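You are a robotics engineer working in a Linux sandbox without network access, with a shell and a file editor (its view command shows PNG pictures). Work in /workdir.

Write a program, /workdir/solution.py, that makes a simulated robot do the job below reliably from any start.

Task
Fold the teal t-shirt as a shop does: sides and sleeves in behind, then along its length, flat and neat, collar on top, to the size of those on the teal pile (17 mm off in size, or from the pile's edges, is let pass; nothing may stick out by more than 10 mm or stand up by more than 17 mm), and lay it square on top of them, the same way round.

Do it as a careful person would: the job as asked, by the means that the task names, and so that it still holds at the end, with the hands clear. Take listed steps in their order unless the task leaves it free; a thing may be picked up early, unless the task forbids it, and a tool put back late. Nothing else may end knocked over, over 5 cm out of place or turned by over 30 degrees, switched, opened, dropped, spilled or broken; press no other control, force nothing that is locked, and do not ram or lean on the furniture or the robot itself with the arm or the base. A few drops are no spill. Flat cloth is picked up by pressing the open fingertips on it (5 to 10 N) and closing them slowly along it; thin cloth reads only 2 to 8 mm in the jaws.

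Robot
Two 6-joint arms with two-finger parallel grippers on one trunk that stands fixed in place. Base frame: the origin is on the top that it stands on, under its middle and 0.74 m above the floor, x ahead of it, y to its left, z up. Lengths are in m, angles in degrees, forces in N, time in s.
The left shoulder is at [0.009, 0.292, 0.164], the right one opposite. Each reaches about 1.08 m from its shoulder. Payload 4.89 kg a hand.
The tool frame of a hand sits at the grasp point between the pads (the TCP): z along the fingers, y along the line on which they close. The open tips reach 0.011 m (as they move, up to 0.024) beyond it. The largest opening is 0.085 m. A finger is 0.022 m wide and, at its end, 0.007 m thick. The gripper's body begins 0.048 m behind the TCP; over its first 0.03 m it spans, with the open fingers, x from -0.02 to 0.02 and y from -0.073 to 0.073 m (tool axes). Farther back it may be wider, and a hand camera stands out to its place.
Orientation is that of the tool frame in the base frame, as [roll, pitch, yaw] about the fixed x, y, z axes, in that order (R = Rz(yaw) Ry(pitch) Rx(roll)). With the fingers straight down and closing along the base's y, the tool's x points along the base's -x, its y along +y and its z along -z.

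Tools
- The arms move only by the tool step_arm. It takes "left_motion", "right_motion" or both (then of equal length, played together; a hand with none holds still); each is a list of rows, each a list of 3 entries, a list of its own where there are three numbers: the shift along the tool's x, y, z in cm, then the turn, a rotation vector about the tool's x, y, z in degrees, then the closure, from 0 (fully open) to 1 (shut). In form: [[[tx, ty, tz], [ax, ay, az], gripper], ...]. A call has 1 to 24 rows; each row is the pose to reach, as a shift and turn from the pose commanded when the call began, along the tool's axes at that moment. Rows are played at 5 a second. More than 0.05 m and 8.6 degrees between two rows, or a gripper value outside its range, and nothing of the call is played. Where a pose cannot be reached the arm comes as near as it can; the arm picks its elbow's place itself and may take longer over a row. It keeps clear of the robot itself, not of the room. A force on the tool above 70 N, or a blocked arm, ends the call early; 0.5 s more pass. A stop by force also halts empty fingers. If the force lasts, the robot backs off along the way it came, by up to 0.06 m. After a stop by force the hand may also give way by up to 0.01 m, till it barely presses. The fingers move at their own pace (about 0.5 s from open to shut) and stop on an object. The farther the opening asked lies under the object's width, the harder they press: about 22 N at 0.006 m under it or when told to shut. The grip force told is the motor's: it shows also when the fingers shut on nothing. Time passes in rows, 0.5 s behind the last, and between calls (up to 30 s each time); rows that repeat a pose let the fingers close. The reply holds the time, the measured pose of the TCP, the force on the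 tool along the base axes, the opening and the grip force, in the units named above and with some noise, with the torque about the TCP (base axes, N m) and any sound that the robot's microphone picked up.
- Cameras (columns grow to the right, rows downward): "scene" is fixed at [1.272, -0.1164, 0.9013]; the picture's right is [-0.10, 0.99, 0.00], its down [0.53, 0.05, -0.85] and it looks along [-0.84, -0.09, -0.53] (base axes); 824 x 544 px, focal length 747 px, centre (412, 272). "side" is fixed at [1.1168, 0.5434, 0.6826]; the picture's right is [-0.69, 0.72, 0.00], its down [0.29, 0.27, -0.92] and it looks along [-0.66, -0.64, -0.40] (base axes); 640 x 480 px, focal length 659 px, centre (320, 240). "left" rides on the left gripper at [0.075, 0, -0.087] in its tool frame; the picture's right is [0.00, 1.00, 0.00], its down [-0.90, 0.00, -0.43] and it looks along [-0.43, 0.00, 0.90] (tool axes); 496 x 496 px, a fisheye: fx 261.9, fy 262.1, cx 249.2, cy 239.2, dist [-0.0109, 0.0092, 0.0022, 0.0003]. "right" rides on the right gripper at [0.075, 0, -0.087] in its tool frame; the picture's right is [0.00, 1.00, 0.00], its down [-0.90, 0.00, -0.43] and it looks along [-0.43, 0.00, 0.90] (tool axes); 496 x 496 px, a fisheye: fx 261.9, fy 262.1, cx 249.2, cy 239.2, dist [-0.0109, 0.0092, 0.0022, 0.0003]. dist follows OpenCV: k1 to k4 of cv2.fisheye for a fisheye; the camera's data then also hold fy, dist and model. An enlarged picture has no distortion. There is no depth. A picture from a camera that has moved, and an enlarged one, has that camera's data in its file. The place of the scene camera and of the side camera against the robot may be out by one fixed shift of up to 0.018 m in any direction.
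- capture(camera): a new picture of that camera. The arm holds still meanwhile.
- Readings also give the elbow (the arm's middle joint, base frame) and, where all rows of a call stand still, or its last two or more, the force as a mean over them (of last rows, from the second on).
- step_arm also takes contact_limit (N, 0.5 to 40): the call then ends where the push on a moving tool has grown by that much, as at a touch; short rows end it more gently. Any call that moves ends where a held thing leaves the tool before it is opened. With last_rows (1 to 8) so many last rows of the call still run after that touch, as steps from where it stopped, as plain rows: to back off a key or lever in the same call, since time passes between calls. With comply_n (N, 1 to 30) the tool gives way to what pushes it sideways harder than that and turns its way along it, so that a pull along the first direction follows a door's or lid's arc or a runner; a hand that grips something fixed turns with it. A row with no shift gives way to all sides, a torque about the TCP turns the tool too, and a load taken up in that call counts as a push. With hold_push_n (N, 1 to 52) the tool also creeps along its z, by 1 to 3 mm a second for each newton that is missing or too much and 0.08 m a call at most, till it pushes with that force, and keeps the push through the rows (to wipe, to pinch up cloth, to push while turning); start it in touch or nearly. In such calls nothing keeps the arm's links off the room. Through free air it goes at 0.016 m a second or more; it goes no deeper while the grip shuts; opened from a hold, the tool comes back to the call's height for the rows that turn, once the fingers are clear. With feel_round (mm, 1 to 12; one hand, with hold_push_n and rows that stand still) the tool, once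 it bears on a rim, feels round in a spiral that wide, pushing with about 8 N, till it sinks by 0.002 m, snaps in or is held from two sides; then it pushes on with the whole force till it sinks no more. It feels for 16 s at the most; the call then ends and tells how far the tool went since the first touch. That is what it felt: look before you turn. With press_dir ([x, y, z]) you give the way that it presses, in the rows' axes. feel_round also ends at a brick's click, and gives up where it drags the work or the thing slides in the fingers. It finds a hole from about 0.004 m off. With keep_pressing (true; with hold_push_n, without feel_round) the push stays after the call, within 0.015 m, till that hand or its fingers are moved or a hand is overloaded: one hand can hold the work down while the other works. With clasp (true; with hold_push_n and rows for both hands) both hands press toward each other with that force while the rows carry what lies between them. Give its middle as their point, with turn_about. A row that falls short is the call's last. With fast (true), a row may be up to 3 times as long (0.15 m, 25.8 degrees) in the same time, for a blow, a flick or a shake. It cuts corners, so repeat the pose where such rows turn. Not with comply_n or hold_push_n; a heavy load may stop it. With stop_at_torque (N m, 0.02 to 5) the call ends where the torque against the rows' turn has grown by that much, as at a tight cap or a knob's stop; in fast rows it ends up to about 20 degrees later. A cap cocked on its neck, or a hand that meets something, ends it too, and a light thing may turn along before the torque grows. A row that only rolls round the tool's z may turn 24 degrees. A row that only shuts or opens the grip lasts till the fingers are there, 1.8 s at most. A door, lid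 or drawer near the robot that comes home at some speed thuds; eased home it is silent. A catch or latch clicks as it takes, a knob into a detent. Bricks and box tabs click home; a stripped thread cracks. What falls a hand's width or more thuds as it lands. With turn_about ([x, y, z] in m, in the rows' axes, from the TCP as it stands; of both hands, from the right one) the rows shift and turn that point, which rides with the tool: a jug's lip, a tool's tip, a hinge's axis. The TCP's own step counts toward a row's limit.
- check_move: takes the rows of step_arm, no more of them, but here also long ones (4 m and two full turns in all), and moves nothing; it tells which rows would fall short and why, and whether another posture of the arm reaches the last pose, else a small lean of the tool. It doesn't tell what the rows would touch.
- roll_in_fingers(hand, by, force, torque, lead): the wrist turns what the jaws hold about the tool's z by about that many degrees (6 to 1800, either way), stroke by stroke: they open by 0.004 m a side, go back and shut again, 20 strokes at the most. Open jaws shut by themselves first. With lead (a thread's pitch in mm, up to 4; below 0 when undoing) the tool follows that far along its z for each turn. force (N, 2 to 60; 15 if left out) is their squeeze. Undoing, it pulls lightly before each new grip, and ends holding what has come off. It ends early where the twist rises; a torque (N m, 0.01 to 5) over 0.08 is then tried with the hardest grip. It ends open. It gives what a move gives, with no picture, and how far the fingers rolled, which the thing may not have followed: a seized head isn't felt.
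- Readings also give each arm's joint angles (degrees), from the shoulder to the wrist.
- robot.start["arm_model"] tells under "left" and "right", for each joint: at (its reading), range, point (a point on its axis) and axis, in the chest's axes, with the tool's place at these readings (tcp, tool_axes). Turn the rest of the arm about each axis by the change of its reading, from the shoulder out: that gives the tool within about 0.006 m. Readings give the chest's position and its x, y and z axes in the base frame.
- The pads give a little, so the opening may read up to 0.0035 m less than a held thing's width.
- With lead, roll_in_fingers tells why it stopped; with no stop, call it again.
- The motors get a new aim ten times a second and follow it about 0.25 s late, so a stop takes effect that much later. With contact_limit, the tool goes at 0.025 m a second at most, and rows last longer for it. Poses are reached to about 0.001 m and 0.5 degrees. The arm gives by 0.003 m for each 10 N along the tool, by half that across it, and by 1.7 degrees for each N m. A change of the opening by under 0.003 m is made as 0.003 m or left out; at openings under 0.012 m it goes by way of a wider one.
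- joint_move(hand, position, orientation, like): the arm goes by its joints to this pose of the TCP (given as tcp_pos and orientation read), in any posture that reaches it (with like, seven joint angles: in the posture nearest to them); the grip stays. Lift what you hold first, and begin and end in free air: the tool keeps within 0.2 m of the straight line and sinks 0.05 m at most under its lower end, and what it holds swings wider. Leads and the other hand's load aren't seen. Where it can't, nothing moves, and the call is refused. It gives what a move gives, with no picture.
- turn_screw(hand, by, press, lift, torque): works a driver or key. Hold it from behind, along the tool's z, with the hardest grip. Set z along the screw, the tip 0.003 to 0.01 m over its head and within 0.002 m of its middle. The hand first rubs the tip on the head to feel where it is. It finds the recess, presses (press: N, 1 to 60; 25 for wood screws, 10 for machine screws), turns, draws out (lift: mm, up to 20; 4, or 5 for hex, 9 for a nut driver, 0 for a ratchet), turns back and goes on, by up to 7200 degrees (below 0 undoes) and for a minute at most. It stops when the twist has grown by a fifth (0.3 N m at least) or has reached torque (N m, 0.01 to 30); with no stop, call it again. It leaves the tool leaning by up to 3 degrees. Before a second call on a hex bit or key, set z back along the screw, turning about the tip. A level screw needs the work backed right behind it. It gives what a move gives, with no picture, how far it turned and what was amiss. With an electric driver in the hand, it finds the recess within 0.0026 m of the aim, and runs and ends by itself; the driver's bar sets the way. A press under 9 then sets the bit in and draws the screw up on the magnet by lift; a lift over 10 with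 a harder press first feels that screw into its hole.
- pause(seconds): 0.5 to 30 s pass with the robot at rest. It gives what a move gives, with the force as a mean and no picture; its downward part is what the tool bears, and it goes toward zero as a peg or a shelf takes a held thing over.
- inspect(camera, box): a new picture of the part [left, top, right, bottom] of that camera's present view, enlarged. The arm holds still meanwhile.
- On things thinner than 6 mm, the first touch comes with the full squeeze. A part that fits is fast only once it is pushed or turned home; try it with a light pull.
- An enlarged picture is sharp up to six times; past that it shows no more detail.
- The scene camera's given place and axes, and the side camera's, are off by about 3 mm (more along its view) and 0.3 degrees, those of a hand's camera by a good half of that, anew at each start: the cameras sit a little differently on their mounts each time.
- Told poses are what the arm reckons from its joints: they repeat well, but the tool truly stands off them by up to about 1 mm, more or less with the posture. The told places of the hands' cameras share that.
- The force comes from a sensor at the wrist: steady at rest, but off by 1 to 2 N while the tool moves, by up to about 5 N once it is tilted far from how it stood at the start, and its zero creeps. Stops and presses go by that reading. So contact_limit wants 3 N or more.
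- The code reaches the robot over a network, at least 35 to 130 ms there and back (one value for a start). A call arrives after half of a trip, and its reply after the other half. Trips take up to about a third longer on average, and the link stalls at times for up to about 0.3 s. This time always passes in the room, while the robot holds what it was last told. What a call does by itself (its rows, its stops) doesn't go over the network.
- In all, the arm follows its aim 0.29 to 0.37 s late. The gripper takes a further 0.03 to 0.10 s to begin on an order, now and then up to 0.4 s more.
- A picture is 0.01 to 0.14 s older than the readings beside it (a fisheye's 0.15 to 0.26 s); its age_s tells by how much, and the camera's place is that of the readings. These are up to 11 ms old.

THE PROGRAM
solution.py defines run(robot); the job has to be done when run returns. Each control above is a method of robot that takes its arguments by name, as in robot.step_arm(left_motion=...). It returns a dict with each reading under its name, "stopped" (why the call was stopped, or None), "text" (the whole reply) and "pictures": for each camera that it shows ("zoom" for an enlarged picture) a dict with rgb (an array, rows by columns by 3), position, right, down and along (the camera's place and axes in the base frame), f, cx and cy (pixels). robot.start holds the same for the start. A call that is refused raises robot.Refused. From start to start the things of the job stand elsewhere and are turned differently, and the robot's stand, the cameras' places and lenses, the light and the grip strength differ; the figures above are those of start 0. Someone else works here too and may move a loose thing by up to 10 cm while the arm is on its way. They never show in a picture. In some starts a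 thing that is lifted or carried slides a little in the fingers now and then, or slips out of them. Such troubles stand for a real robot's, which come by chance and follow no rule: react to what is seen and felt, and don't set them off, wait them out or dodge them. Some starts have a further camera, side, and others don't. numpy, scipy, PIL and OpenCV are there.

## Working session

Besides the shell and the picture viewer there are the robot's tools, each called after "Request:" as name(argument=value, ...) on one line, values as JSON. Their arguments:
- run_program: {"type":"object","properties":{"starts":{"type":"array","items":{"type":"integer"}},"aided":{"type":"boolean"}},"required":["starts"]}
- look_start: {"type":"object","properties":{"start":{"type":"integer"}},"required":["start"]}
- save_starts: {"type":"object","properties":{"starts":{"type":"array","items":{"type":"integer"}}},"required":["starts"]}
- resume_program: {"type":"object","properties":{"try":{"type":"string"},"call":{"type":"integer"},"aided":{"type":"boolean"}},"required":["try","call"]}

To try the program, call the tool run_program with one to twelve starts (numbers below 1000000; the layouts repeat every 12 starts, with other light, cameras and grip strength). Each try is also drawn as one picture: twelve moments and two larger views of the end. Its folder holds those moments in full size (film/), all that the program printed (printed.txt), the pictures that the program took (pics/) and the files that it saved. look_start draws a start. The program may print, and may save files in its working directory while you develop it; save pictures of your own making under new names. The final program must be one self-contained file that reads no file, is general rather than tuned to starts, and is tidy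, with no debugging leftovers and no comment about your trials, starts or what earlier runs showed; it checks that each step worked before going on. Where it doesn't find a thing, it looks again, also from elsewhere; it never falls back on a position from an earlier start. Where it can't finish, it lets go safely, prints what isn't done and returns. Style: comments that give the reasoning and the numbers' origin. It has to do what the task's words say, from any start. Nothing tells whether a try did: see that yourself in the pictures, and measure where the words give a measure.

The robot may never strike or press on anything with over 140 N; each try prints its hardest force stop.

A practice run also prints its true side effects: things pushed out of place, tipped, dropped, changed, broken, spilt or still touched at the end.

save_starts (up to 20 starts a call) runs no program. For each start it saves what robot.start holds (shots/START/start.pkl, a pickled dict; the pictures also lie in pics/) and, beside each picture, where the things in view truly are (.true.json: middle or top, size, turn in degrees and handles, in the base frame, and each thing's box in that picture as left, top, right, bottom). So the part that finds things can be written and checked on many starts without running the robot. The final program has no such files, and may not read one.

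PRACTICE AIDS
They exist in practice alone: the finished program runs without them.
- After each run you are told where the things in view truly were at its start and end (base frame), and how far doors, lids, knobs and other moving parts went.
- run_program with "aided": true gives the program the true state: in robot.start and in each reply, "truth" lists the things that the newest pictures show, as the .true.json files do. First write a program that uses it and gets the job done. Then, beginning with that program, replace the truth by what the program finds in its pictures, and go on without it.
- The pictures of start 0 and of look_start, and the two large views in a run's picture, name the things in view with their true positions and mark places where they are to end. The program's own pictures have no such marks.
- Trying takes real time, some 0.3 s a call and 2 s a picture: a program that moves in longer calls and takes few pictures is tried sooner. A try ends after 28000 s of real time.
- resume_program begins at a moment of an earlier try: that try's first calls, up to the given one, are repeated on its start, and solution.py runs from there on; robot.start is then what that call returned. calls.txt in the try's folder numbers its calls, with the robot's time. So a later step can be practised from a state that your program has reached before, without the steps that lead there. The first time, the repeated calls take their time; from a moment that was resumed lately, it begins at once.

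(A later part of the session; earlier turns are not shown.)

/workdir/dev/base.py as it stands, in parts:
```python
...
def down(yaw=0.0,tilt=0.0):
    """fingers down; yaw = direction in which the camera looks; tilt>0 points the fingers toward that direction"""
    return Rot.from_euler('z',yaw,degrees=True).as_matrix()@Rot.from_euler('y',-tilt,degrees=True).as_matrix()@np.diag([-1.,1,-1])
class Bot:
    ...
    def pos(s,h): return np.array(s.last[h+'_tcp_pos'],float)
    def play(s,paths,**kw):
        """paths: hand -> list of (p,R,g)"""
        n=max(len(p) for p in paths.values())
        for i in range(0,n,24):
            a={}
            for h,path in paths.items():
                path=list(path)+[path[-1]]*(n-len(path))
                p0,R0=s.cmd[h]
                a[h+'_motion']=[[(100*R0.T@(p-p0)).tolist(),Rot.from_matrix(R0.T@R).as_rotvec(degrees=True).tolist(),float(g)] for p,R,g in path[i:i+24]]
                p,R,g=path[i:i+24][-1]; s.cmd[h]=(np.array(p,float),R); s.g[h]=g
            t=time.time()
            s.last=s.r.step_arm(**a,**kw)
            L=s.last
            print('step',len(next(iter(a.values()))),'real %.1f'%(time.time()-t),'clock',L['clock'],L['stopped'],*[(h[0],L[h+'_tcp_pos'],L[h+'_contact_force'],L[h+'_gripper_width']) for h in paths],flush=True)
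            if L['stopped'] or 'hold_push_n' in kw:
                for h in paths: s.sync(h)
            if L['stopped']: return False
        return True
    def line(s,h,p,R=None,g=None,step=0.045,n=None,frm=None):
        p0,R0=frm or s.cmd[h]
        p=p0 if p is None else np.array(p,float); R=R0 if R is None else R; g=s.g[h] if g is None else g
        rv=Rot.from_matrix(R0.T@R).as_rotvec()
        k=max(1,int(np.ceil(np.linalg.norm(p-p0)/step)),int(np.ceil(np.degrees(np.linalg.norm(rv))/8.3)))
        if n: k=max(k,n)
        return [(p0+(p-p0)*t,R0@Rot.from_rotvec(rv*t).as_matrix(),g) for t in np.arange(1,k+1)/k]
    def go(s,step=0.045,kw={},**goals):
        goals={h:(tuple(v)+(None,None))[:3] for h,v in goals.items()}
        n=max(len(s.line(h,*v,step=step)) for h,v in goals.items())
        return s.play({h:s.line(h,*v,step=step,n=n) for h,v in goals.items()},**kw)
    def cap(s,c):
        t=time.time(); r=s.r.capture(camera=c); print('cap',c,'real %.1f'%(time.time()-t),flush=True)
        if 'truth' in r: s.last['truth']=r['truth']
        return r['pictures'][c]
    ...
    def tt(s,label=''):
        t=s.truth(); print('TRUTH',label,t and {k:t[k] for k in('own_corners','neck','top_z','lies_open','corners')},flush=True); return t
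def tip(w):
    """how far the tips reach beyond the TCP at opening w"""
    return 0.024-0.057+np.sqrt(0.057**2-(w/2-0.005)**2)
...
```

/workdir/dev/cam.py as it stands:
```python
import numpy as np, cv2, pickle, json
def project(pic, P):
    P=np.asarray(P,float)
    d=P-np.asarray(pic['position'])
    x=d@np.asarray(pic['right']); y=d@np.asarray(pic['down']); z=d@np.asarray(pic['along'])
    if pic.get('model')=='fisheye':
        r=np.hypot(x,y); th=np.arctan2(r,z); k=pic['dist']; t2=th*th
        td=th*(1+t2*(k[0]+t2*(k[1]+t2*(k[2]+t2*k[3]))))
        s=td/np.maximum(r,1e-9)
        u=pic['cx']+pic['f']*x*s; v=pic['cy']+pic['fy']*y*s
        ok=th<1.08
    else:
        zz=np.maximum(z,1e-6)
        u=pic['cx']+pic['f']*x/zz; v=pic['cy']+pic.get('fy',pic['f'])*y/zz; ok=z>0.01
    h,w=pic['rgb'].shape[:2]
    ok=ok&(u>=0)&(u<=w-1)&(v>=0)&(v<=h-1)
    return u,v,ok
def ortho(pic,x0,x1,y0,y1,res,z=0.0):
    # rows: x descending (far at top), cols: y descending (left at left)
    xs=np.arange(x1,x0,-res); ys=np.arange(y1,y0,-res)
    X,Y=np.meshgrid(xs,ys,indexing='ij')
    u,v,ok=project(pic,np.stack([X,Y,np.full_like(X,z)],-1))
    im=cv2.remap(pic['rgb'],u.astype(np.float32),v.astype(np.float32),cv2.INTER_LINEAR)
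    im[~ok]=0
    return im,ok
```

View /workdir/tmp/a.png

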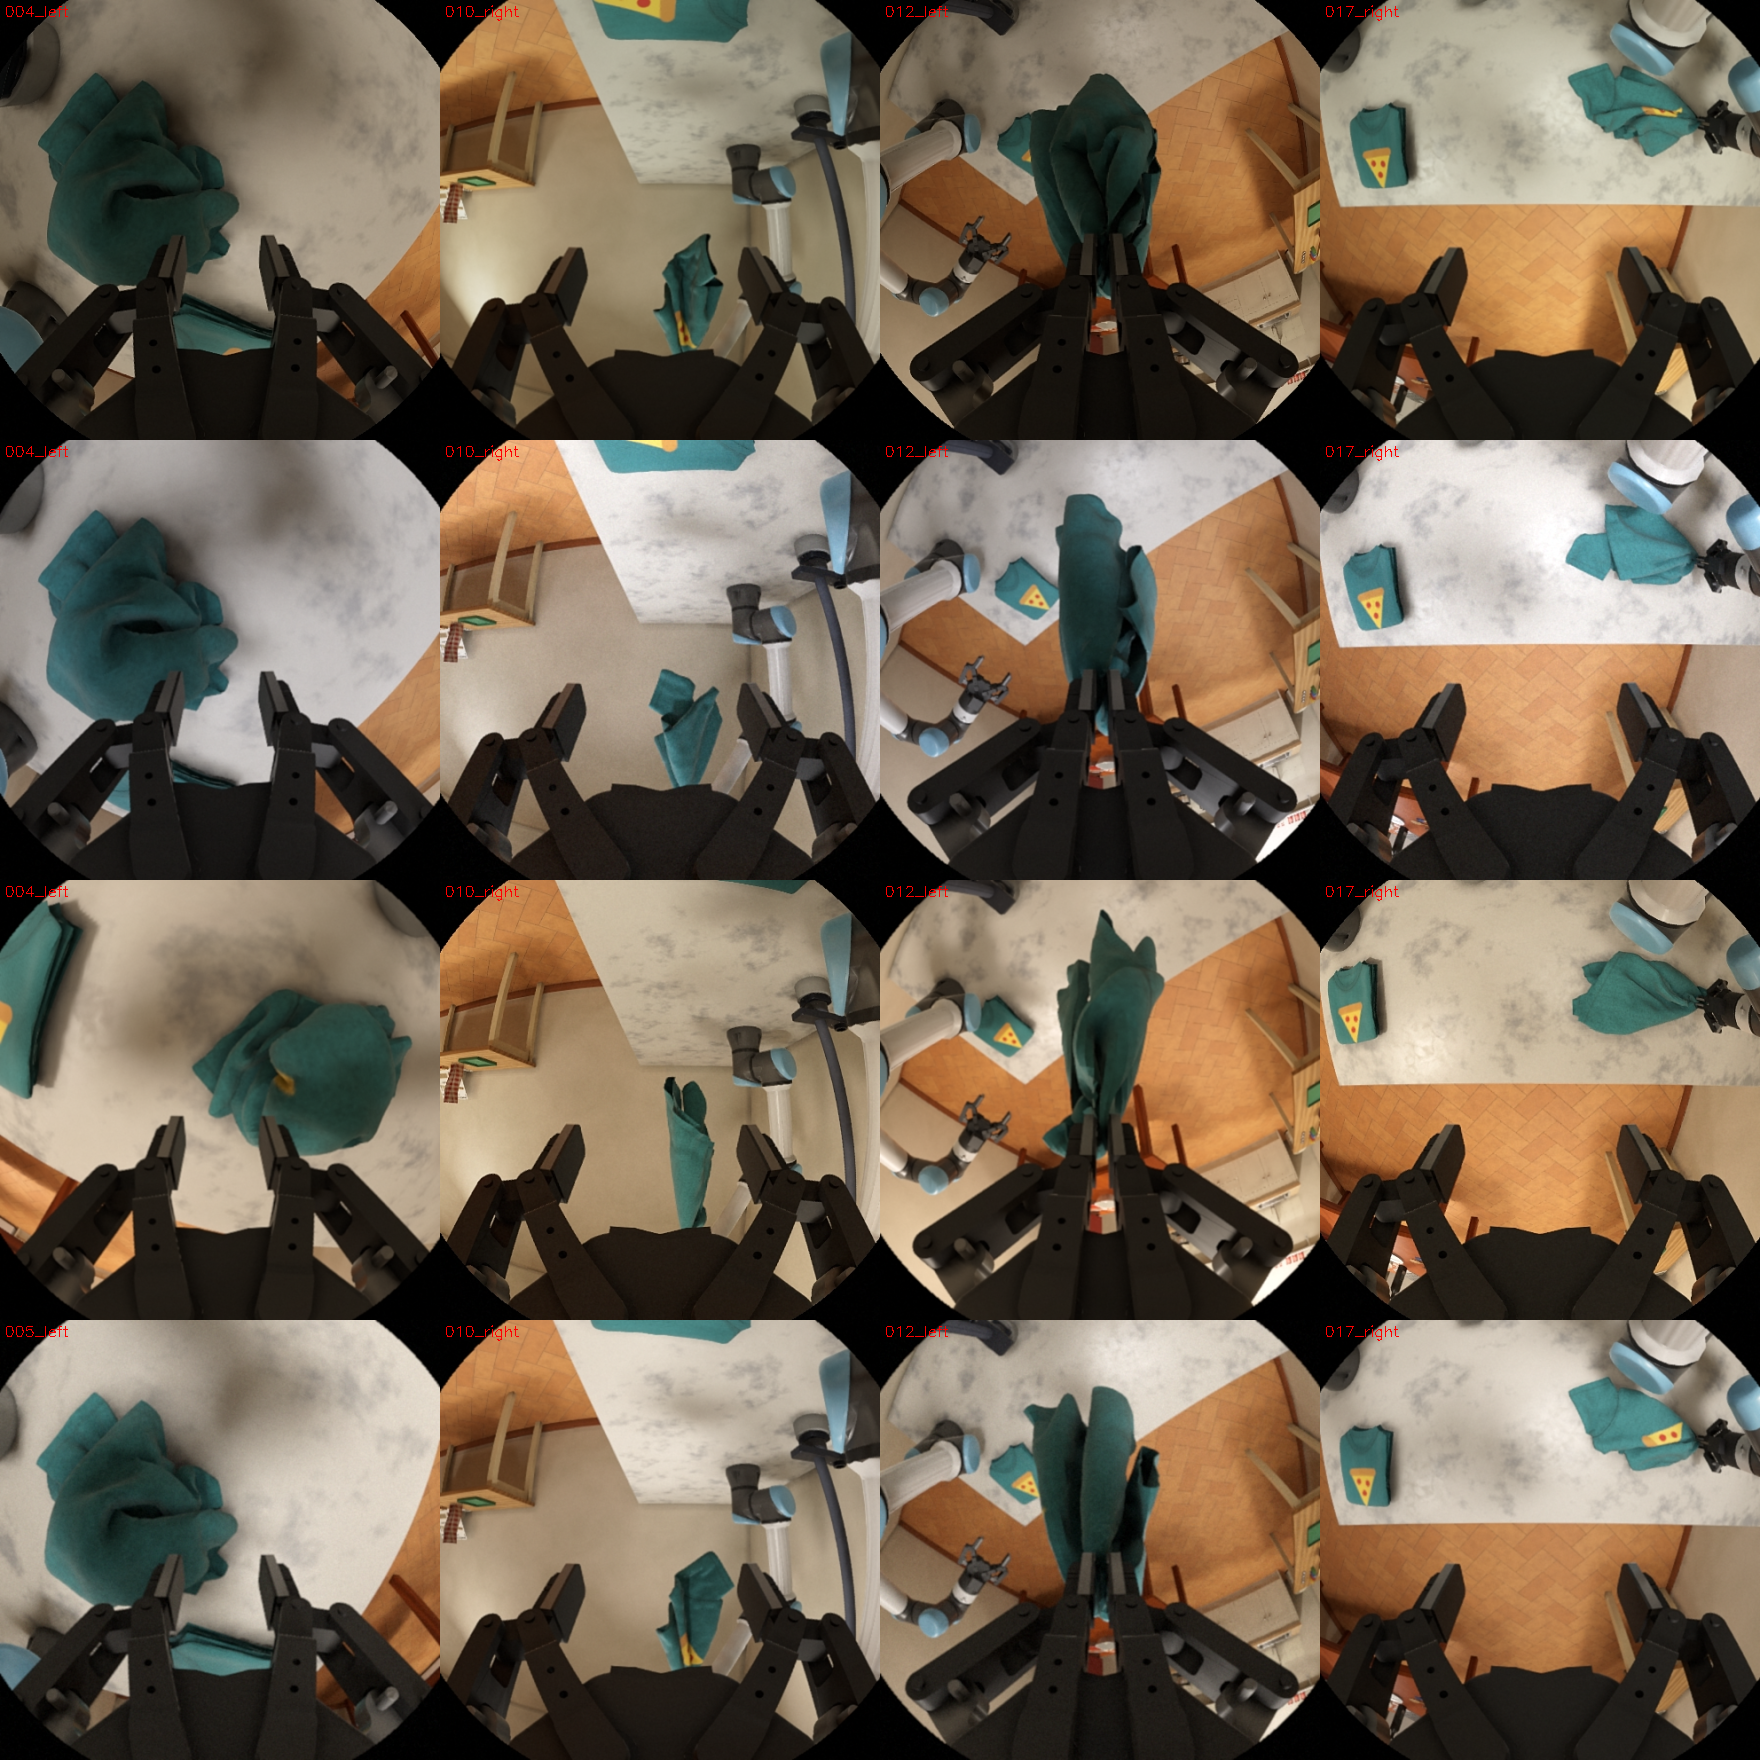

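```bash
cd /workdir; python3 - <<'EOF'
s=open('dev/base.py').read()
s=s[:s.index('def tip(w)')]
s=s.replace("print(","log(").replace(",flush=True","")
s=s.replace("HANDS=","""_LOG=[]
def log(*a):
    with open('log.txt','a') as f: f.write(' '.join(str(np.round(x,3).tolist()) if isinstance(x,np.ndarray) else str(x) for x in a)+'\\n')
HANDS=""",1)
s=s.replace("{k:t[k] for k in('own_corners','neck','top_z','lies_open','corners')}","[t[k] for k in('own_corners','neck','top_z','lies_open')]")
c=open('dev/cam.py').read()
s+=c[c.index('def project'):c.index('def ortho')]
s+='''
RES=0.002; X0,X1,Y0,Y1=-0.05,0.8,-0.8,0.85
GX,GY=np.meshgrid(np.arange(X1,X0,-RES),np.arange(Y1,Y0,-RES),indexing='ij')
def to_xy(rc): rc=np.asarray(rc,float); return np.stack([X1-rc[...,0]*RES,Y1-rc[...,1]*RES],-1)
def to_px(xy): return (int(round((Y1-xy[1])/RES)),int(round((X1-xy[0])/RES)))
def top(pic,z=0.004):
    u,v,ok=project(pic,np.stack([GX,GY,np.full_like(GX,z)],-1))
    im=cv2.remap(pic['rgb'],u.astype(np.float32),v.astype(np.float32),cv2.INTER_LINEAR); im[~ok]=0
    return im
def teal(im):
    f=cv2.GaussianBlur(im.astype(np.float32),(0,0),0.8)+2
    return ((f[...,1]-f[...,0])/(f[...,1]+f[...,0])>0.22)&(f[...,2]<1.25*f[...,1])&(f[...,1]>18)
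def blob(im,near):
    m=cv2.morphologyEx(teal(im).astype(np.uint8),cv2.MORPH_OPEN,np.ones((3,3)))
    n,lab,st,ce=cv2.connectedComponentsWithStats(m)
    best=min((i for i in range(1,n) if st[i,4]>1500),key=lambda i:np.linalg.norm(to_xy(ce[i][::-1])-near[:2]))
    return to_xy(np.argwhere(lab==best))
_N=[0]
def save(im,name,pts=()):
    im=np.ascontiguousarray(im[:,:,::-1])
    for p in pts: cv2.circle(im,to_px(p),3,(0,0,255),-1)
    _N[0]+=1; cv2.imwrite('v%02d_%s.png'%(_N[0],name),im[100:,100:650])
def tip(w):
    """how far the tips reach beyond the TCP at opening w"""
    return 0.024-0.057+np.sqrt(0.057**2-(w/2-0.005)**2)
def pinch(b,grips,w=0.04,rows=2,force=7,z0=0.002):
    """grips: hand -> (xy,R)"""
    g=1-w/0.085; P={}
    at=lambda h,z,w_: np.r_[grips[h][0][:2],z]-grips[h][1][:,2]*tip(w_)
    n=max(len(b.line(h,at(h,0.045,w),R,g)) for h,(xy,R) in grips.items())
    for h,(xy,R) in grips.items():
        P[h]=b.line(h,at(h,0.045,w),R,g,n=n)+[(at(h,z,w),R,g) for z in(0.02,0.008,z0)]
    b.play(P)
    Z={h:z0+np.clip((b.last[h+'_contact_force'][2]-force)/3300,-0.003,0.02) for h in grips}
    ws=np.linspace(w,0,rows+1)[1:]
    b.play({h:[(at(h,Z[h],w),R,g)]+[(at(h,Z[h],w_),R,1-w_/0.085) for w_ in ws] for h,(xy,R) in grips.items()})
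def yaw_for(v,pref):
    """yaw near pref with the jaws closing along v"""
    yaw=np.degrees(np.arctan2(v[1],v[0]))-90
    return (yaw-pref+90)%180-90+pref
'''
open('dev/base.py','w').write(s)
EOF
cat > dev/e3.py <<'EOF'
def run(robot):
    b=Bot(robot); log('wall',time.time())
    key=round(robot.start['left_tcp_pos'][0],2)
    rows,across,w={0.56:(1,0,0.04),0.47:(2,0,0.04),0.46:(3,1,0.04),0.55:(2,1,0.04),0.60:(1,1,0.03),0.64:(2,1,0.06),0.54:(2,0,0.06),0.38:(1,1,0.06)}[key]
    log('variant',rows,across,w)
    t=b.tt('start'); c=np.array(t['centre']); k=np.array(t['own_corners'][3])
    b.go(left=([k[0],k[1],0.13],down(-60),0.5),right=([0.42,-0.45,0.3],down(0)))
    v=(c-k)[:2]; v/=np.linalg.norm(v)
    pinch(b,{'left':(k[:2],down(yaw_for(v,-30)))},rows=rows)
    def tail(h,near):
        im=top(b.cap(h)); P=blob(im,near); o='left' if h=='right' else 'right'
        d=np.linalg.norm(P-b.pos(o)[:2],axis=1); k=P[d.argmax()]
        v=P[np.linalg.norm(P-k,axis=1)<0.04].mean(0)-k; v/=np.linalg.norm(v)
        save(im,'tail',[k]); log('tail',k,d.max())
        return k,v
    def grab(h,k,v):
        if across: pinch(b,{h:(k+v*0.018,down(yaw_for([v[1],-v[0]],30 if h=='right' else -30)))},rows=rows,w=w)
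        else: pinch(b,{h:(k+v*0.012,down(yaw_for(v,30 if h=='right' else -30)))},rows=rows,w=w)
    b.go(left=([0.32,-0.05,0.55],down(-60,10)))
    b.tt('hang1')
    P=b.line('left',[0.32,0.15,0.15],down(-80)); P+=b.line('left',[0.33,0.40,0.04],down(-90,20),frm=P[-1][:2])
    R=[(*b.cmd['right'],0)]*8; R+=b.line('right',[0.38,0.0,0.3],down(0),n=len(P)-8)
    b.play({'left':P,'right':R})
    k,v=tail('right',np.array([0.32,0.2])); b.tt('line1')
    grab('right',k,v)
    b.play({'left':[(*b.cmd['left'],0.4)]+b.line('left',[0.35,0.55,0.3],down(0),0.4)})
    b.go(right=([0.32,0.1,0.62],down(50,25)))
    b.go(right=([0.32,0.3,0.5],down(70,35)))
    b.tt('hang2'); b.cap('scene')
    P=b.line('right',[0.32,0.1,0.15],down(80)); P+=b.line('right',[0.33,-0.1,0.04],down(90,20),frm=P[-1][:2])
    R=[(*b.cmd['left'],0)]*6; R+=b.line('left',[0.40,0.3,0.3],down(0),n=len(P)-6)
    b.play({'right':P,'left':R})
    k,v=tail('left',np.array([0.32,0.2])); b.tt('line2')
    grab('left',k,v)
    d=np.linalg.norm(b.pos('left')-b.pos('right'))
    b.go(left=([0.2,0.12+d/2,0.4],down(-90,20)),right=([0.2,0.12-d/2,0.4],down(90,20)))
    b.tt('both'); b.cap('scene'); b.cap('side')
    P={}
    for h,s in(('left',1),('right',-1)):
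        P[h]=b.line(h,[0.3,0.12+s*d/2,0.12]); P[h]+=b.line(h,[0.48,0.12+s*d/2,0.04],frm=P[h][-1][:2]); P[h]+=[(*P[h][-1][:2],0.4)]
        P[h]+=b.line(h,[0.48,0.12+s*(d/2+0.05),0.15],g=0.4,frm=P[h][-1][:2])
    b.play(P)
    b.go(left=([0.36,0.12,0.42],down(0),0),right=([0.42,-0.45,0.3],down(0),0))
    im=top(b.cap('left')); t=b.tt('end'); save(im,'end',t['own_corners']+[t['neck']])
    log('wall',time.time())
EOF
cat dev/base.py dev/e3.py > solution.py
```

```text
(no output)
```

Request:
run_program(starts=[0,1,2,3,8,11,12,13], aided=true)

```text
start 0: the program ran to its end; ended at 48 s after 22 calls; force stops 0; side effects: pressed on wally- with the arm or base; picture: runs/005_start0/film.png
truly, at the start (base frame, m): teal t-shirt middle [0.191, -0.082, 0.032], its own corners (two of the hem, then the upper outer ends) [[0.268, -0.042, 0.002], [0.2, -0.083, 0.002], [0.115, -0.002, 0.001], [0.268, -0.136, 0.001]], the middle of its top edge [0.097, -0.083, 0.002], 21% lying open; folded teal t-shirt middle [0.38, -0.281, 0.031], turned 90.0 degrees; folded teal t-shirt middle [0.37, -0.284, 0.01], turned 87.0 degrees
truly, at the end (base frame, m): teal t-shirt middle [0.407, 0.135, 0.013], its own corners (two of the hem, then the upper outer ends) [[0.329, -0.005, 0.002], [0.455, -0.101, 0.002], [0.457, 0.216, 0.001], [0.41, 0.302, 0.024]], the middle of its top edge [0.336, 0.28, 0.004], 39% lying open; folded teal t-shirt middle [0.38, -0.281, 0.031], turned 90.0 degrees; folded teal t-shirt middle [0.37, -0.284, 0.01], turned 87.0 degrees

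start 1: the program ran to its end; ended at 54 s after 22 calls; force stops 0; side effects: none; picture: runs/005_start1/film.png
truly, at the start (base frame, m): teal t-shirt middle [0.229, -0.058, 0.032], its own corners (two of the hem, then the upper outer ends) [[0.301, -0.009, 0.002], [0.238, -0.058, 0.002], [0.144, 0.012, 0.001], [0.312, -0.102, 0.001]], the middle of its top edge [0.136, -0.07, 0.002], 20% lying open; folded teal t-shirt middle [0.381, -0.301, 0.031], turned 95.0 degrees; folded teal t-shirt middle [0.369, -0.308, 0.01], turned 92.0 degrees
truly, at the end (base frame, m): teal t-shirt middle [0.306, 0.145, 0.012], its own corners (two of the hem, then the upper outer ends) [[0.387, 0.308, 0.002], [0.319, 0.134, 0.001], [0.319, -0.097, 0.028], [0.3, 0.341, 0.01]], the middle of its top edge [0.409, 0.12, 0.002], 43% lying open; folded teal t-shirt middle [0.381, -0.301, 0.031], turned 95.0 degrees; folded teal t-shirt middle [0.369, -0.308, 0.01], turned 92.0 degrees; brass bearing block middle [0.422, 0.322, -0.291], turned 90.0 degrees; parts board middle [0.31, 0.235, -0.303], turned 90.0 degrees; brass bearing block middle [0.422, 0.264, -0.291], turned 90.0 degrees; black riser block middle [0.422, 0.206, -0.288], turned 90.0 degrees; black riser block middle [0.422, 0.148, -0.288], turned 90.0 degrees

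start 2: the program ran to its end; ended at 49 s after 22 calls; force stops 0; side effects: none; picture: runs/005_start2/film.png
truly, at the start (base frame, m): teal t-shirt middle [0.245, -0.008, 0.032], its own corners (two of the hem, then the upper outer ends) [[0.332, -0.01, 0.002], [0.253, -0.013, 0.002], [0.217, 0.098, 0.001], [0.287, -0.092, 0.001]], the middle of its top edge [0.163, 0.037, 0.002], 21% lying open; folded teal t-shirt middle [0.304, -0.369, 0.031], turned 90.0 degrees; folded teal t-shirt middle [0.294, -0.372, 0.01], turned 88.0 degrees
truly, at the end (base frame, m): teal t-shirt middle [0.393, 0.146, 0.012], its own corners (two of the hem, then the upper outer ends) [[0.284, 0.023, 0.006], [0.419, -0.109, 0.008], [0.297, 0.133, 0.001], [0.401, 0.34, 0.008]], the middle of its top edge [0.425, 0.301, 0.022], 48% lying open; folded teal t-shirt middle [0.304, -0.369, 0.031], turned 90.0 degrees; folded teal t-shirt middle [0.294, -0.372, 0.01], turned 88.0 degrees

start 3: the program crashed; ended at 18 s after 8 calls; force stops 0; side effects: none; picture: runs/005_start3/film.png
truly, at the start (base frame, m): teal t-shirt middle [0.238, -0.172, 0.032], its own corners (two of the hem, then the upper outer ends) [[0.325, -0.182, 0.002], [0.245, -0.178, 0.002], [0.221, -0.063, 0.001], [0.272, -0.259, 0.001]], the middle of its top edge [0.16, -0.119, 0.002], 21% lying open; folded teal t-shirt middle [0.363, -0.465, 0.031], turned 88.0 degrees; folded teal t-shirt middle [0.353, -0.466, 0.01], turned 85.0 degrees
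truly, at the end (base frame, m): teal t-shirt middle [0.238, -0.172, 0.032], its own corners (two of the hem, then the upper outer ends) [[0.325, -0.182, 0.002], [0.245, -0.178, 0.002], [0.221, -0.063, 0.001], [0.272, -0.259, 0.001]], the middle of its top edge [0.16, -0.119, 0.002], 21% lying open; folded teal t-shirt middle [0.363, -0.465, 0.031], turned 88.0 degrees; folded teal t-shirt middle [0.353, -0.466, 0.01], turned 85.0 degrees
Traceback (most recent call last):
  File "solution.py", line 142, in run
    grab('right',k,v)
    ~~~~^^^^^^^^^^^^^
  File "solution.py", line 134, in grab
    if across: pinch(b,{h:(k+v*0.018,down(yaw_for([v[1],-v[0]],30 if h=='right' else -30)))},rows=rows,w=w)
               ~~~~~^^^^^^^^^^^^^^^^^^^^^^^^^^^^^^^^^^^^^^^^^^^^^^^^^^^^^^^^^^^^^^^^^^^^^^^^^^^^^^^^^^^^^^^
  File "solution.py", line 113, in pinch
    b.play({h:[(at(h,Z[h],w),R,g)]+[(at(h,Z[h],w_),R,1-w_/0.085) for w_ in ws] for h,(xy,R) in grips.items()})
    ~~~~~~^^^^^^^^^^^^^^^^^^^^^^^^^^^^^^^^^^^^^^^^^^^^^^^^^^^^^^^^^^^^^^^^^^^^^^^^^^^^^^^^^^^^^^^^^^^^^^^^^^^^
  File "solution.py", line 31, in play
    s.last=s.r.step_arm(**a,**kw)
           ~~~~~~~~~~~~^^^^^^^^^^
Refused: row 1 steps farther than a row can; nothing moved

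start 8: the program ran to its end; ended at 58 s after 22 calls; force stops 0; side effects: none; picture: runs/005_start8/film.png
truly, at the start (base frame, m): teal t-shirt middle [0.225, -0.084, 0.032], its own corners (two of the hem, then the upper outer ends) [[0.309, -0.065, 0.002], [0.233, -0.087, 0.002], [0.172, 0.013, 0.001], [0.285, -0.155, 0.001]], the middle of its top edge [0.134, -0.059, 0.002], 21% lying open; folded teal t-shirt middle [0.377, -0.329, 0.031], turned 82.0 degrees; folded teal t-shirt middle [0.367, -0.325, 0.01], turned 80.0 degrees
truly, at the end (base frame, m): teal t-shirt middle [0.418, 0.171, 0.016], its own corners (two of the hem, then the upper outer ends) [[0.486, 0.048, 0.003], [0.477, -0.046, 0.002], [0.455, 0.263, 0.001], [0.336, 0.266, 0.006]], the middle of its top edge [0.459, 0.326, 0.002], 36% lying open; folded teal t-shirt middle [0.377, -0.329, 0.031], turned 82.0 degrees; folded teal t-shirt middle [0.367, -0.325, 0.01], turned 80.0 degrees

start 11: the program crashed; ended at 42 s after 16 calls; force stops 0; side effects: shirt is still touched; picture: runs/005_start11/film.png
truly, at the start (base frame, m): teal t-shirt middle [0.242, -0.009, 0.032], its own corners (two of the hem, then the upper outer ends) [[0.327, -0.03, 0.002], [0.248, -0.016, 0.002], [0.238, 0.101, 0.001], [0.265, -0.1, 0.001]], the middle of its top edge [0.171, 0.052, 0.002], 20% lying open; folded teal t-shirt middle [0.38, -0.338, 0.031], turned 80.0 degrees; folded teal t-shirt middle [0.37, -0.336, 0.01], turned 77.0 degrees
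truly, at the end (base frame, m): teal t-shirt middle [0.314, 0.163, 0.018], its own corners (two of the hem, then the upper outer ends) [[0.365, 0.047, 0.002], [0.36, -0.018, 0.002], [0.434, 0.263, 0.022], [0.194, 0.255, 0.013]], the middle of its top edge [0.313, 0.256, 0.003], 43% lying open; folded teal t-shirt middle [0.38, -0.338, 0.031], turned 80.0 degrees; folded teal t-shirt middle [0.37, -0.336, 0.01], turned 77.0 degrees; dough sheeter leaflet middle [0.267, -0.147, -0.174], turned 107.0 degrees; cream gap block middle [0.312, 0.148, -0.28], turned 90.0 degrees; feed shelf middle [0.182, 0.177, -0.261], turned 90.0 degrees; cream gap block middle [0.312, 0.206, -0.28], turned 90.0 degrees
Traceback (most recent call last):
  File "solution.py", line 151, in run
    grab('left',k,v)
    ~~~~^^^^^^^^^^^^
  File "solution.py", line 134, in grab
    if across: pinch(b,{h:(k+v*0.018,down(yaw_for([v[1],-v[0]],30 if h=='right' else -30)))},rows=rows,w=w)
               ~~~~~^^^^^^^^^^^^^^^^^^^^^^^^^^^^^^^^^^^^^^^^^^^^^^^^^^^^^^^^^^^^^^^^^^^^^^^^^^^^^^^^^^^^^^^
  File "solution.py", line 113, in pinch
    b.play({h:[(at(h,Z[h],w),R,g)]+[(at(h,Z[h],w_),R,1-w_/0.085) for w_ in ws] for h,(xy,R) in grips.items()})
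    ~~~~~~^^^^^^^^^^^^^^^^^^^^^^^^^^^^^^^^^^^^^^^^^^^^^^^^^^^^^^^^^^^^^^^^^^^^^^^^^^^^^^^^^^^^^^^^^^^^^^^^^^^^
  File "solution.py", line 31, in play
    s.last=s.r.step_arm(**a,**kw)
           ~~~~~~~~~~~~^^^^^^^^^^
Refused: row 1 steps farther than a row can; nothing moved

start 12: the program ran to its end; ended at 58 s after 22 calls; force stops 0; side effects: none; picture: runs/005_start12/film.png
truly, at the start (base frame, m): teal t-shirt middle [0.191, -0.082, 0.032], its own corners (two of the hem, then the upper outer ends) [[0.268, -0.042, 0.002], [0.2, -0.083, 0.002], [0.115, -0.002, 0.001], [0.268, -0.136, 0.001]], the middle of its top edge [0.097, -0.083, 0.002], 21% lying open; folded teal t-shirt middle [0.38, -0.281, 0.031], turned 90.0 degrees; folded teal t-shirt middle [0.37, -0.284, 0.01], turned 87.0 degrees
truly, at the end (base frame, m): teal t-shirt middle [0.406, 0.138, 0.012], its own corners (two of the hem, then the upper outer ends) [[0.294, 0.013, 0.012], [0.48, -0.07, 0.01], [0.32, 0.136, 0.001], [0.407, 0.324, 0.007]], the middle of its top edge [0.414, 0.278, 0.012], 46% lying open; folded teal t-shirt middle [0.38, -0.281, 0.031], turned 90.0 degrees; folded teal t-shirt middle [0.37, -0.284, 0.01], turned 87.0 degrees

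start 13: the program ran to its end; ended at 43 s after 22 calls; force stops 0; side effects: none; picture: runs/005_start13/film.png
truly, at the start (base frame, m): teal t-shirt middle [0.229, -0.058, 0.032], its own corners (two of the hem, then the upper outer ends) [[0.301, -0.009, 0.002], [0.238, -0.058, 0.002], [0.144, 0.012, 0.001], [0.312, -0.102, 0.001]], the middle of its top edge [0.136, -0.07, 0.002], 20% lying open; folded teal t-shirt middle [0.381, -0.301, 0.031], turned 95.0 degrees; folded teal t-shirt middle [0.369, -0.308, 0.01], turned 92.0 degrees
truly, at the end (base frame, m): teal t-shirt middle [0.3, 0.162, 0.014], its own corners (two of the hem, then the upper outer ends) [[0.35, 0.348, 0.002], [0.344, 0.168, 0.002], [0.327, -0.073, 0.017], [0.326, 0.352, 0.017]], the middle of its top edge [0.261, 0.146, 0.021], 32% lying open; folded teal t-shirt middle [0.381, -0.301, 0.031], turned 95.0 degrees; folded teal t-shirt middle [0.369, -0.308, 0.01], turned 92.0 degrees; dough sheeter leaflet middle [0.252, -0.173, -0.174], turned 106.0 degrees; cream gap block middle [0.312, 0.206, -0.28], turned 90.0 degrees; feed shelf middle [0.182, 0.177, -0.261], turned 90.0 degrees; parts board middle [0.31, 0.235, -0.303], turned 90.0 degrees; cream gap block middle [0.312, 0.148, -0.28], turned 90.0 degrees; thumb nut middle [0.182, 0.287, -0.291], turned 90.0 degrees; thumb nut middle [0.182, 0.345, -0.291], turned 90.0 degrees
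```

```bash
cd /workdir; ls runs/005_start0; for d in runs/005*; do echo $d; cat $d/log.txt | grep -E "^(wall|variant|tail|TRUTH (hang|both))" | cut -c1-200; done; cat runs/005_start1/log.txt | grep step | cut -c1-170
```

```text
calls.txt
film
film.png
log.txt
pics
printed.txt
solution.py
v01_tail.png
v02_tail.png
v03_end.png
runs/005_start0
wall 1798143913.9963665
variant 1 0 0.04
TRUTH hang1 [[[0.269, -0.056, 0.281], [0.393, -0.078, 0.115], [0.313, -0.07, 0.126], [0.322, -0.055, 0.521]], [0.331, 0.004, 0.333], 0.541, 0.13]
tail [0.376, 0.054] 0.3490181084127299
TRUTH hang2 [[[0.369, 0.294, 0.3], [0.345, 0.268, 0.471], [0.372, 0.405, 0.138], [0.277, 0.351, 0.074]], [0.289, 0.329, 0.084], 0.499, 0.13]
tail [0.306, 0.298] 0.3981180352609009
TRUTH both [[[0.334, -0.024, 0.002], [0.328, -0.126, 0.072], [0.428, 0.192, 0.009], [0.251, 0.278, 0.054]], [0.279, 0.235, 0.002], 0.108, 0.36]
wall 1798144179.4498942
runs/005_start1
wall 1798143914.2880807
variant 2 0 0.04
TRUTH hang1 [[[0.374, -0.023, 0.276], [0.247, -0.045, 0.111], [0.361, -0.039, 0.135], [0.322, -0.053, 0.521]], [0.308, -0.115, 0.34], 0.538, 0.14]
tail [0.37, 0.046] 0.3562978529264526
TRUTH hang2 [[[0.378, 0.316, 0.002], [0.363, 0.277, 0.138], [0.327, 0.317, 0.49], [0.316, 0.361, 0.04]], [0.413, 0.346, 0.265], 0.499, 0.11]
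tail [0.294, 0.34] 0.4412709371803223
TRUTH both [[[0.387, 0.308, 0.002], [0.319, 0.134, 0.001], [0.313, -0.083, 0.073], [0.307, 0.326, 0.052]], [0.406, 0.118, 0.002], 0.08, 0.39]
wall 1798144233.9112167
runs/005_start11
wall 1798143915.216087
variant 1 1 0.03
TRUTH hang1 [[[0.27, -0.062, 0.284], [0.393, -0.077, 0.116], [0.316, -0.079, 0.129], [0.322, -0.056, 0.522]], [0.324, 0.001, 0.332], 0.544, 0.13]
tail [0.396, 0.06] 0.34654298434681957
TRUTH hang2 [[[0.37, 0.275, 0.265], [0.355, 0.293, 0.386], [0.424, 0.331, 0.112], [0.257, 0.39, 0.068]], [0.324, 0.293, 0.002], 0.479, 0.15]
tail [0.216, 0.318] 0.43324036053904297
runs/005_start12
wall 1798143912.632395
variant 2 1 0.06
TRUTH hang1 [[[0.269, -0.067, 0.282], [0.394, -0.076, 0.115], [0.316, -0.076, 0.128], [0.323, -0.056, 0.521]], [0.309, 0.021, 0.338], 0.543, 0.13]
tail [0.38, 0.054] 0.34996142644582995
TRUTH hang2 [[[0.3, 0.305, 0.325], [0.321, 0.304, 0.48], [0.299, 0.287, 0.179], [0.313, 0.366, 0.115]], [0.36, 0.331, 0.134], 0.514, 0.11]
tail [0.364, 0.316] 0.41747053788261507
TRUTH both [[[0.234, -0.005, 0.002], [0.287, -0.094, 0.14], [0.268, 0.129, 0.001], [0.308, 0.3, 0.076]], [0.305, 0.267, 0.096], 0.172, 0.27]
wall 1798144244.8638508
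runs/005_start13
wall 1798143914.070564
variant 2 0 0.06
TRUTH hang1 [[[0.372, -0.024, 0.275], [0.248, -0.043, 0.111], [0.358, -0.038, 0.134], [0.322, -0.052, 0.521]], [0.307, -0.121, 0.341], 0.538, 0.14]
tail [0.376, 0.056] 0.34684470588434824
TRUTH hang2 [[[0.357, 0.301, 0.002], [0.353, 0.268, 0.15], [0.327, 0.316, 0.489], [0.345, 0.343, 0.049]], [0.348, 0.408, 0.277], 0.503, 0.1]
tail [0.328, 0.314] 0.41451014462857233
TRUTH both [[[0.336, 0.321, 0.059], [0.344, 0.153, 0.002], [0.302, -0.08, 0.104], [0.325, 0.302, 0.088]], [0.266, 0.127, 0.056], 0.118, 0.28]
wall 1798144174.3065858
runs/005_start2
wall 1798143931.9630306
variant 3 1 0.04
TRUTH hang1 [[[0.272, -0.042, 0.285], [0.386, -0.089, 0.116], [0.313, -0.065, 0.128], [0.323, -0.056, 0.522]], [0.343, 0.001, 0.336], 0.544, 0.12]
tail [0.386, 0.046] 0.3584490061361589
TRUTH hang2 [[[0.314, 0.28, 0.325], [0.319, 0.3, 0.435], [0.295, 0.279, 0.151], [0.291, 0.389, 0.095]], [0.322, 0.371, 0.097], 0.499, 0.13]
tail [0.374, 0.326] 0.42837602640670724
TRUTH both [[[0.224, 0.009, 0.002], [0.278, -0.107, 0.099], [0.261, 0.126, 0.001], [0.302, 0.311, 0.075]], [0.317, 0.286, 0.11], 0.159, 0.27]
wall 1798144226.3484557
runs/005_start3
wall 1798143930.6152072
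variant 1 1 0.06
TRUTH hang1 [[[0.325, -0.182, 0.002], [0.245, -0.178, 0.002], [0.221, -0.063, 0.001], [0.272, -0.259, 0.001]], [0.16, -0.119, 0.002], 0.108, 0.21]
tail [0.176, -0.266] 0.70739059224731
runs/005_start8
wall 1798143914.4018984
variant 2 1 0.04
TRUTH hang1 [[[0.279, -0.04, 0.282], [0.377, -0.089, 0.113], [0.33, -0.065, 0.128], [0.321, -0.054, 0.521]], [0.291, 0.028, 0.344], 0.542, 0.13]
tail [0.392, 0.036] 0.3692146259291471
TRUTH hang2 [[[0.36, 0.386, 0.246], [0.337, 0.327, 0.472], [0.357, 0.424, 0.154], [0.293, 0.249, 0.053]], [0.385, 0.357, 0.039], 0.507, 0.13]
tail [0.304, 0.288] 0.38833812586456146
TRUTH both [[[0.426, 0.03, 0.003], [0.321, -0.073, 0.082], [0.354, 0.251, 0.017], [0.25, 0.2, 0.006]], [0.352, 0.31, 0.02], 0.122, 0.34]
wall 1798144249.0306792
step 8 real 1.1 clock 2.3 None ('l', [0.3118, -0.1027, 0.1298], [0.6, 0.4, -0.2], 0.0432) ('r', [0.4207, -0.4497, 0.2995], [-0.4, -0.1, 0.1], 0.0851)
step 10 real 7.7 clock 5.0 None ('l', [0.3127, -0.1032, 0.0272], [0.1, -0.3, 6.4], 0.0403)
step 3 real 44.6 clock 11.0 None ('l', [0.3123, -0.1028, 0.0289], [-2.2, 0.7, 6.8], 0.0061)
step 12 real 26.0 clock 14.1 None ('l', [0.3193, -0.0502, 0.5501], [0.9, -0.1, -1.8], 0.0048)
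step 19 real 31.6 clock 18.7 None ('l', [0.3296, 0.4, 0.0404], [0.3, -0.1, -1.0], 0.0048) ('r', [0.3795, -0.0004, 0.3001], [0.0, 0.0, 0.2], 0.0851)
step 9 real 16.1 clock 21.3 None ('r', [0.3663, 0.0575, 0.0251], [0.4, -0.4, 3.3], 0.0406)
step 3 real 43.9 clock 27.4 None ('r', [0.366, 0.0581, 0.0267], [0.1, 1.7, 5.5], 0.0035)
step 13 real 24.1 clock 31.3 None ('l', [0.3502, 0.5499, 0.3002], [0.4, 0.1, -0.7], 0.0509)
step 14 real 17.7 clock 34.8 None ('r', [0.3192, 0.0997, 0.62], [0.1, -0.2, -0.6], 0.0032)
step 6 real 8.0 clock 36.6 None ('r', [0.3194, 0.2999, 0.5007], [-0.4, -0.4, 0.4], 0.0032)
step 15 real 21.6 clock 40.5 None ('r', [0.33, -0.0998, 0.0403], [-0.5, 0.6, 1.2], 0.0032) ('l', [0.4002, 0.2995, 0.2999], [-0.2, 0.3, -0.1], 0.0509)
step 9 real 13.2 clock 43.1 None ('l', [0.295, 0.3281, 0.0254], [-0.8, 0.1, 4.6], 0.04)
step 3 real 31.8 clock 49.2 None ('l', [0.2959, 0.3275, 0.0268], [-0.3, -1.6, 6.5], 0.0035)
step 12 real 10.6 clock 51.3 stopped in row 4 (left hand): the arm was blocked (forearm on something outside); the commanded pose is now the measured one ('l', [0.2937, 0
step 11 real 6.0 clock 52.6 stopped in row 3 (left hand): the arm was blocked (forearm on something outside); the commanded pose is now the measured one ('l', [0.2976, 0.
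step 12 real 4.7 clock 53.5 stopped in row 2 (left hand): the arm was blocked; the commanded pose is now the measured one ('l', [0.2982, 0.3293, 0.1031], [-0.1, 0.3, -0.2
```

```bash
cd /workdir; python3 - <<'EOF'
import cv2,numpy as np,glob
rows=[]
for s in [0,1,2,8,12,13]:
    fs=sorted(glob.glob(f'runs/005_start{s}/v*.png'))
    rows.append(np.hstack([cv2.imread(f)[0:260,50:500] for f in fs]))
a=np.vstack(rows); cv2.imwrite('tmp/a.png',cv2.resize(a,None,fx=1.2,fy=1.2))
EOF
grep -h -i "stopped in" runs/005_start*/log.txt | cut -c1-300 | head -8
```

```text
step 13 real 14.8 clock 41.4 stopped in row 5 (left hand): the arm was blocked (forearm on something outside); the commanded pose is now the measured one ('l', [0.2962, 0.2903, 0.0899], [0.0, -0.7, -0.5], 0.0032) ('r', [0.3046, -0.0949, 0.1109], [1.4, 1.4, 0.4], 0.004)
step 12 real 10.6 clock 51.3 stopped in row 4 (left hand): the arm was blocked (forearm on something outside); the commanded pose is now the measured one ('l', [0.2937, 0.3289, 0.0684], [-1.0, -0.8, -1.0], 0.0032) ('r', [0.3124, -0.0994, 0.087], [-0.7, 0.0, 0.7], 0.0032)
step 11 real 6.0 clock 52.6 stopped in row 3 (left hand): the arm was blocked (forearm on something outside); the commanded pose is now the measured one ('l', [0.2976, 0.3319, 0.0994], [0.6, -0.3, -0.4], 0.0032) ('r', [0.3105, -0.0942, 0.1144], [-0.2, 0.4, 0.5], 0.0032)
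step 12 real 4.7 clock 53.5 stopped in row 2 (left hand): the arm was blocked; the commanded pose is now the measured one ('l', [0.2982, 0.3293, 0.1031], [-0.1, 0.3, -0.2], 0.0851) ('r', [0.3118, -0.0998, 0.1165], [-0.9, -0.3, 0.4], 0.0851)
step 13 real 11.4 clock 41.8 stopped in row 7 (left hand): the arm was blocked (forearm on something outside); the commanded pose is now the measured one ('l', [0.3221, 0.2999, 0.1833], [-0.2, 0.0, -0.2], 0.0304)
step 10 real 16.6 clock 50.9 stopped in row 6 (left hand): the arm was blocked (forearm on something outside); the commanded pose is now the measured one ('l', [0.3205, 0.3055, 0.1454], [-0.2, -0.2, -0.4], 0.004) ('r', [0.2868, -0.0928, 0.1607], [0.3, -0.6, 0.5], 0.006)
step 12 real 14.8 clock 40.4 stopped in row 5 (left hand): the arm was blocked (forearm on something outside); the commanded pose is now the measured one ('l', [0.3119, 0.3059, 0.1044], [-0.3, -0.8, -0.4], 0.004) ('r', [0.301, -0.0956, 0.1191], [-0.2, 0.8, 0.7], 0.0035)
step 10 real 6.6 clock 41.5 stopped in row 3 (left hand): the arm was blocked; the commanded pose is now the measured one ('l', [0.3059, 0.3151, 0.1122], [0.6, -1.3, 0.2], 0.004) ('r', [0.3024, -0.0855, 0.1194], [0.0, 0.6, 0.6], 0.0035)
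```

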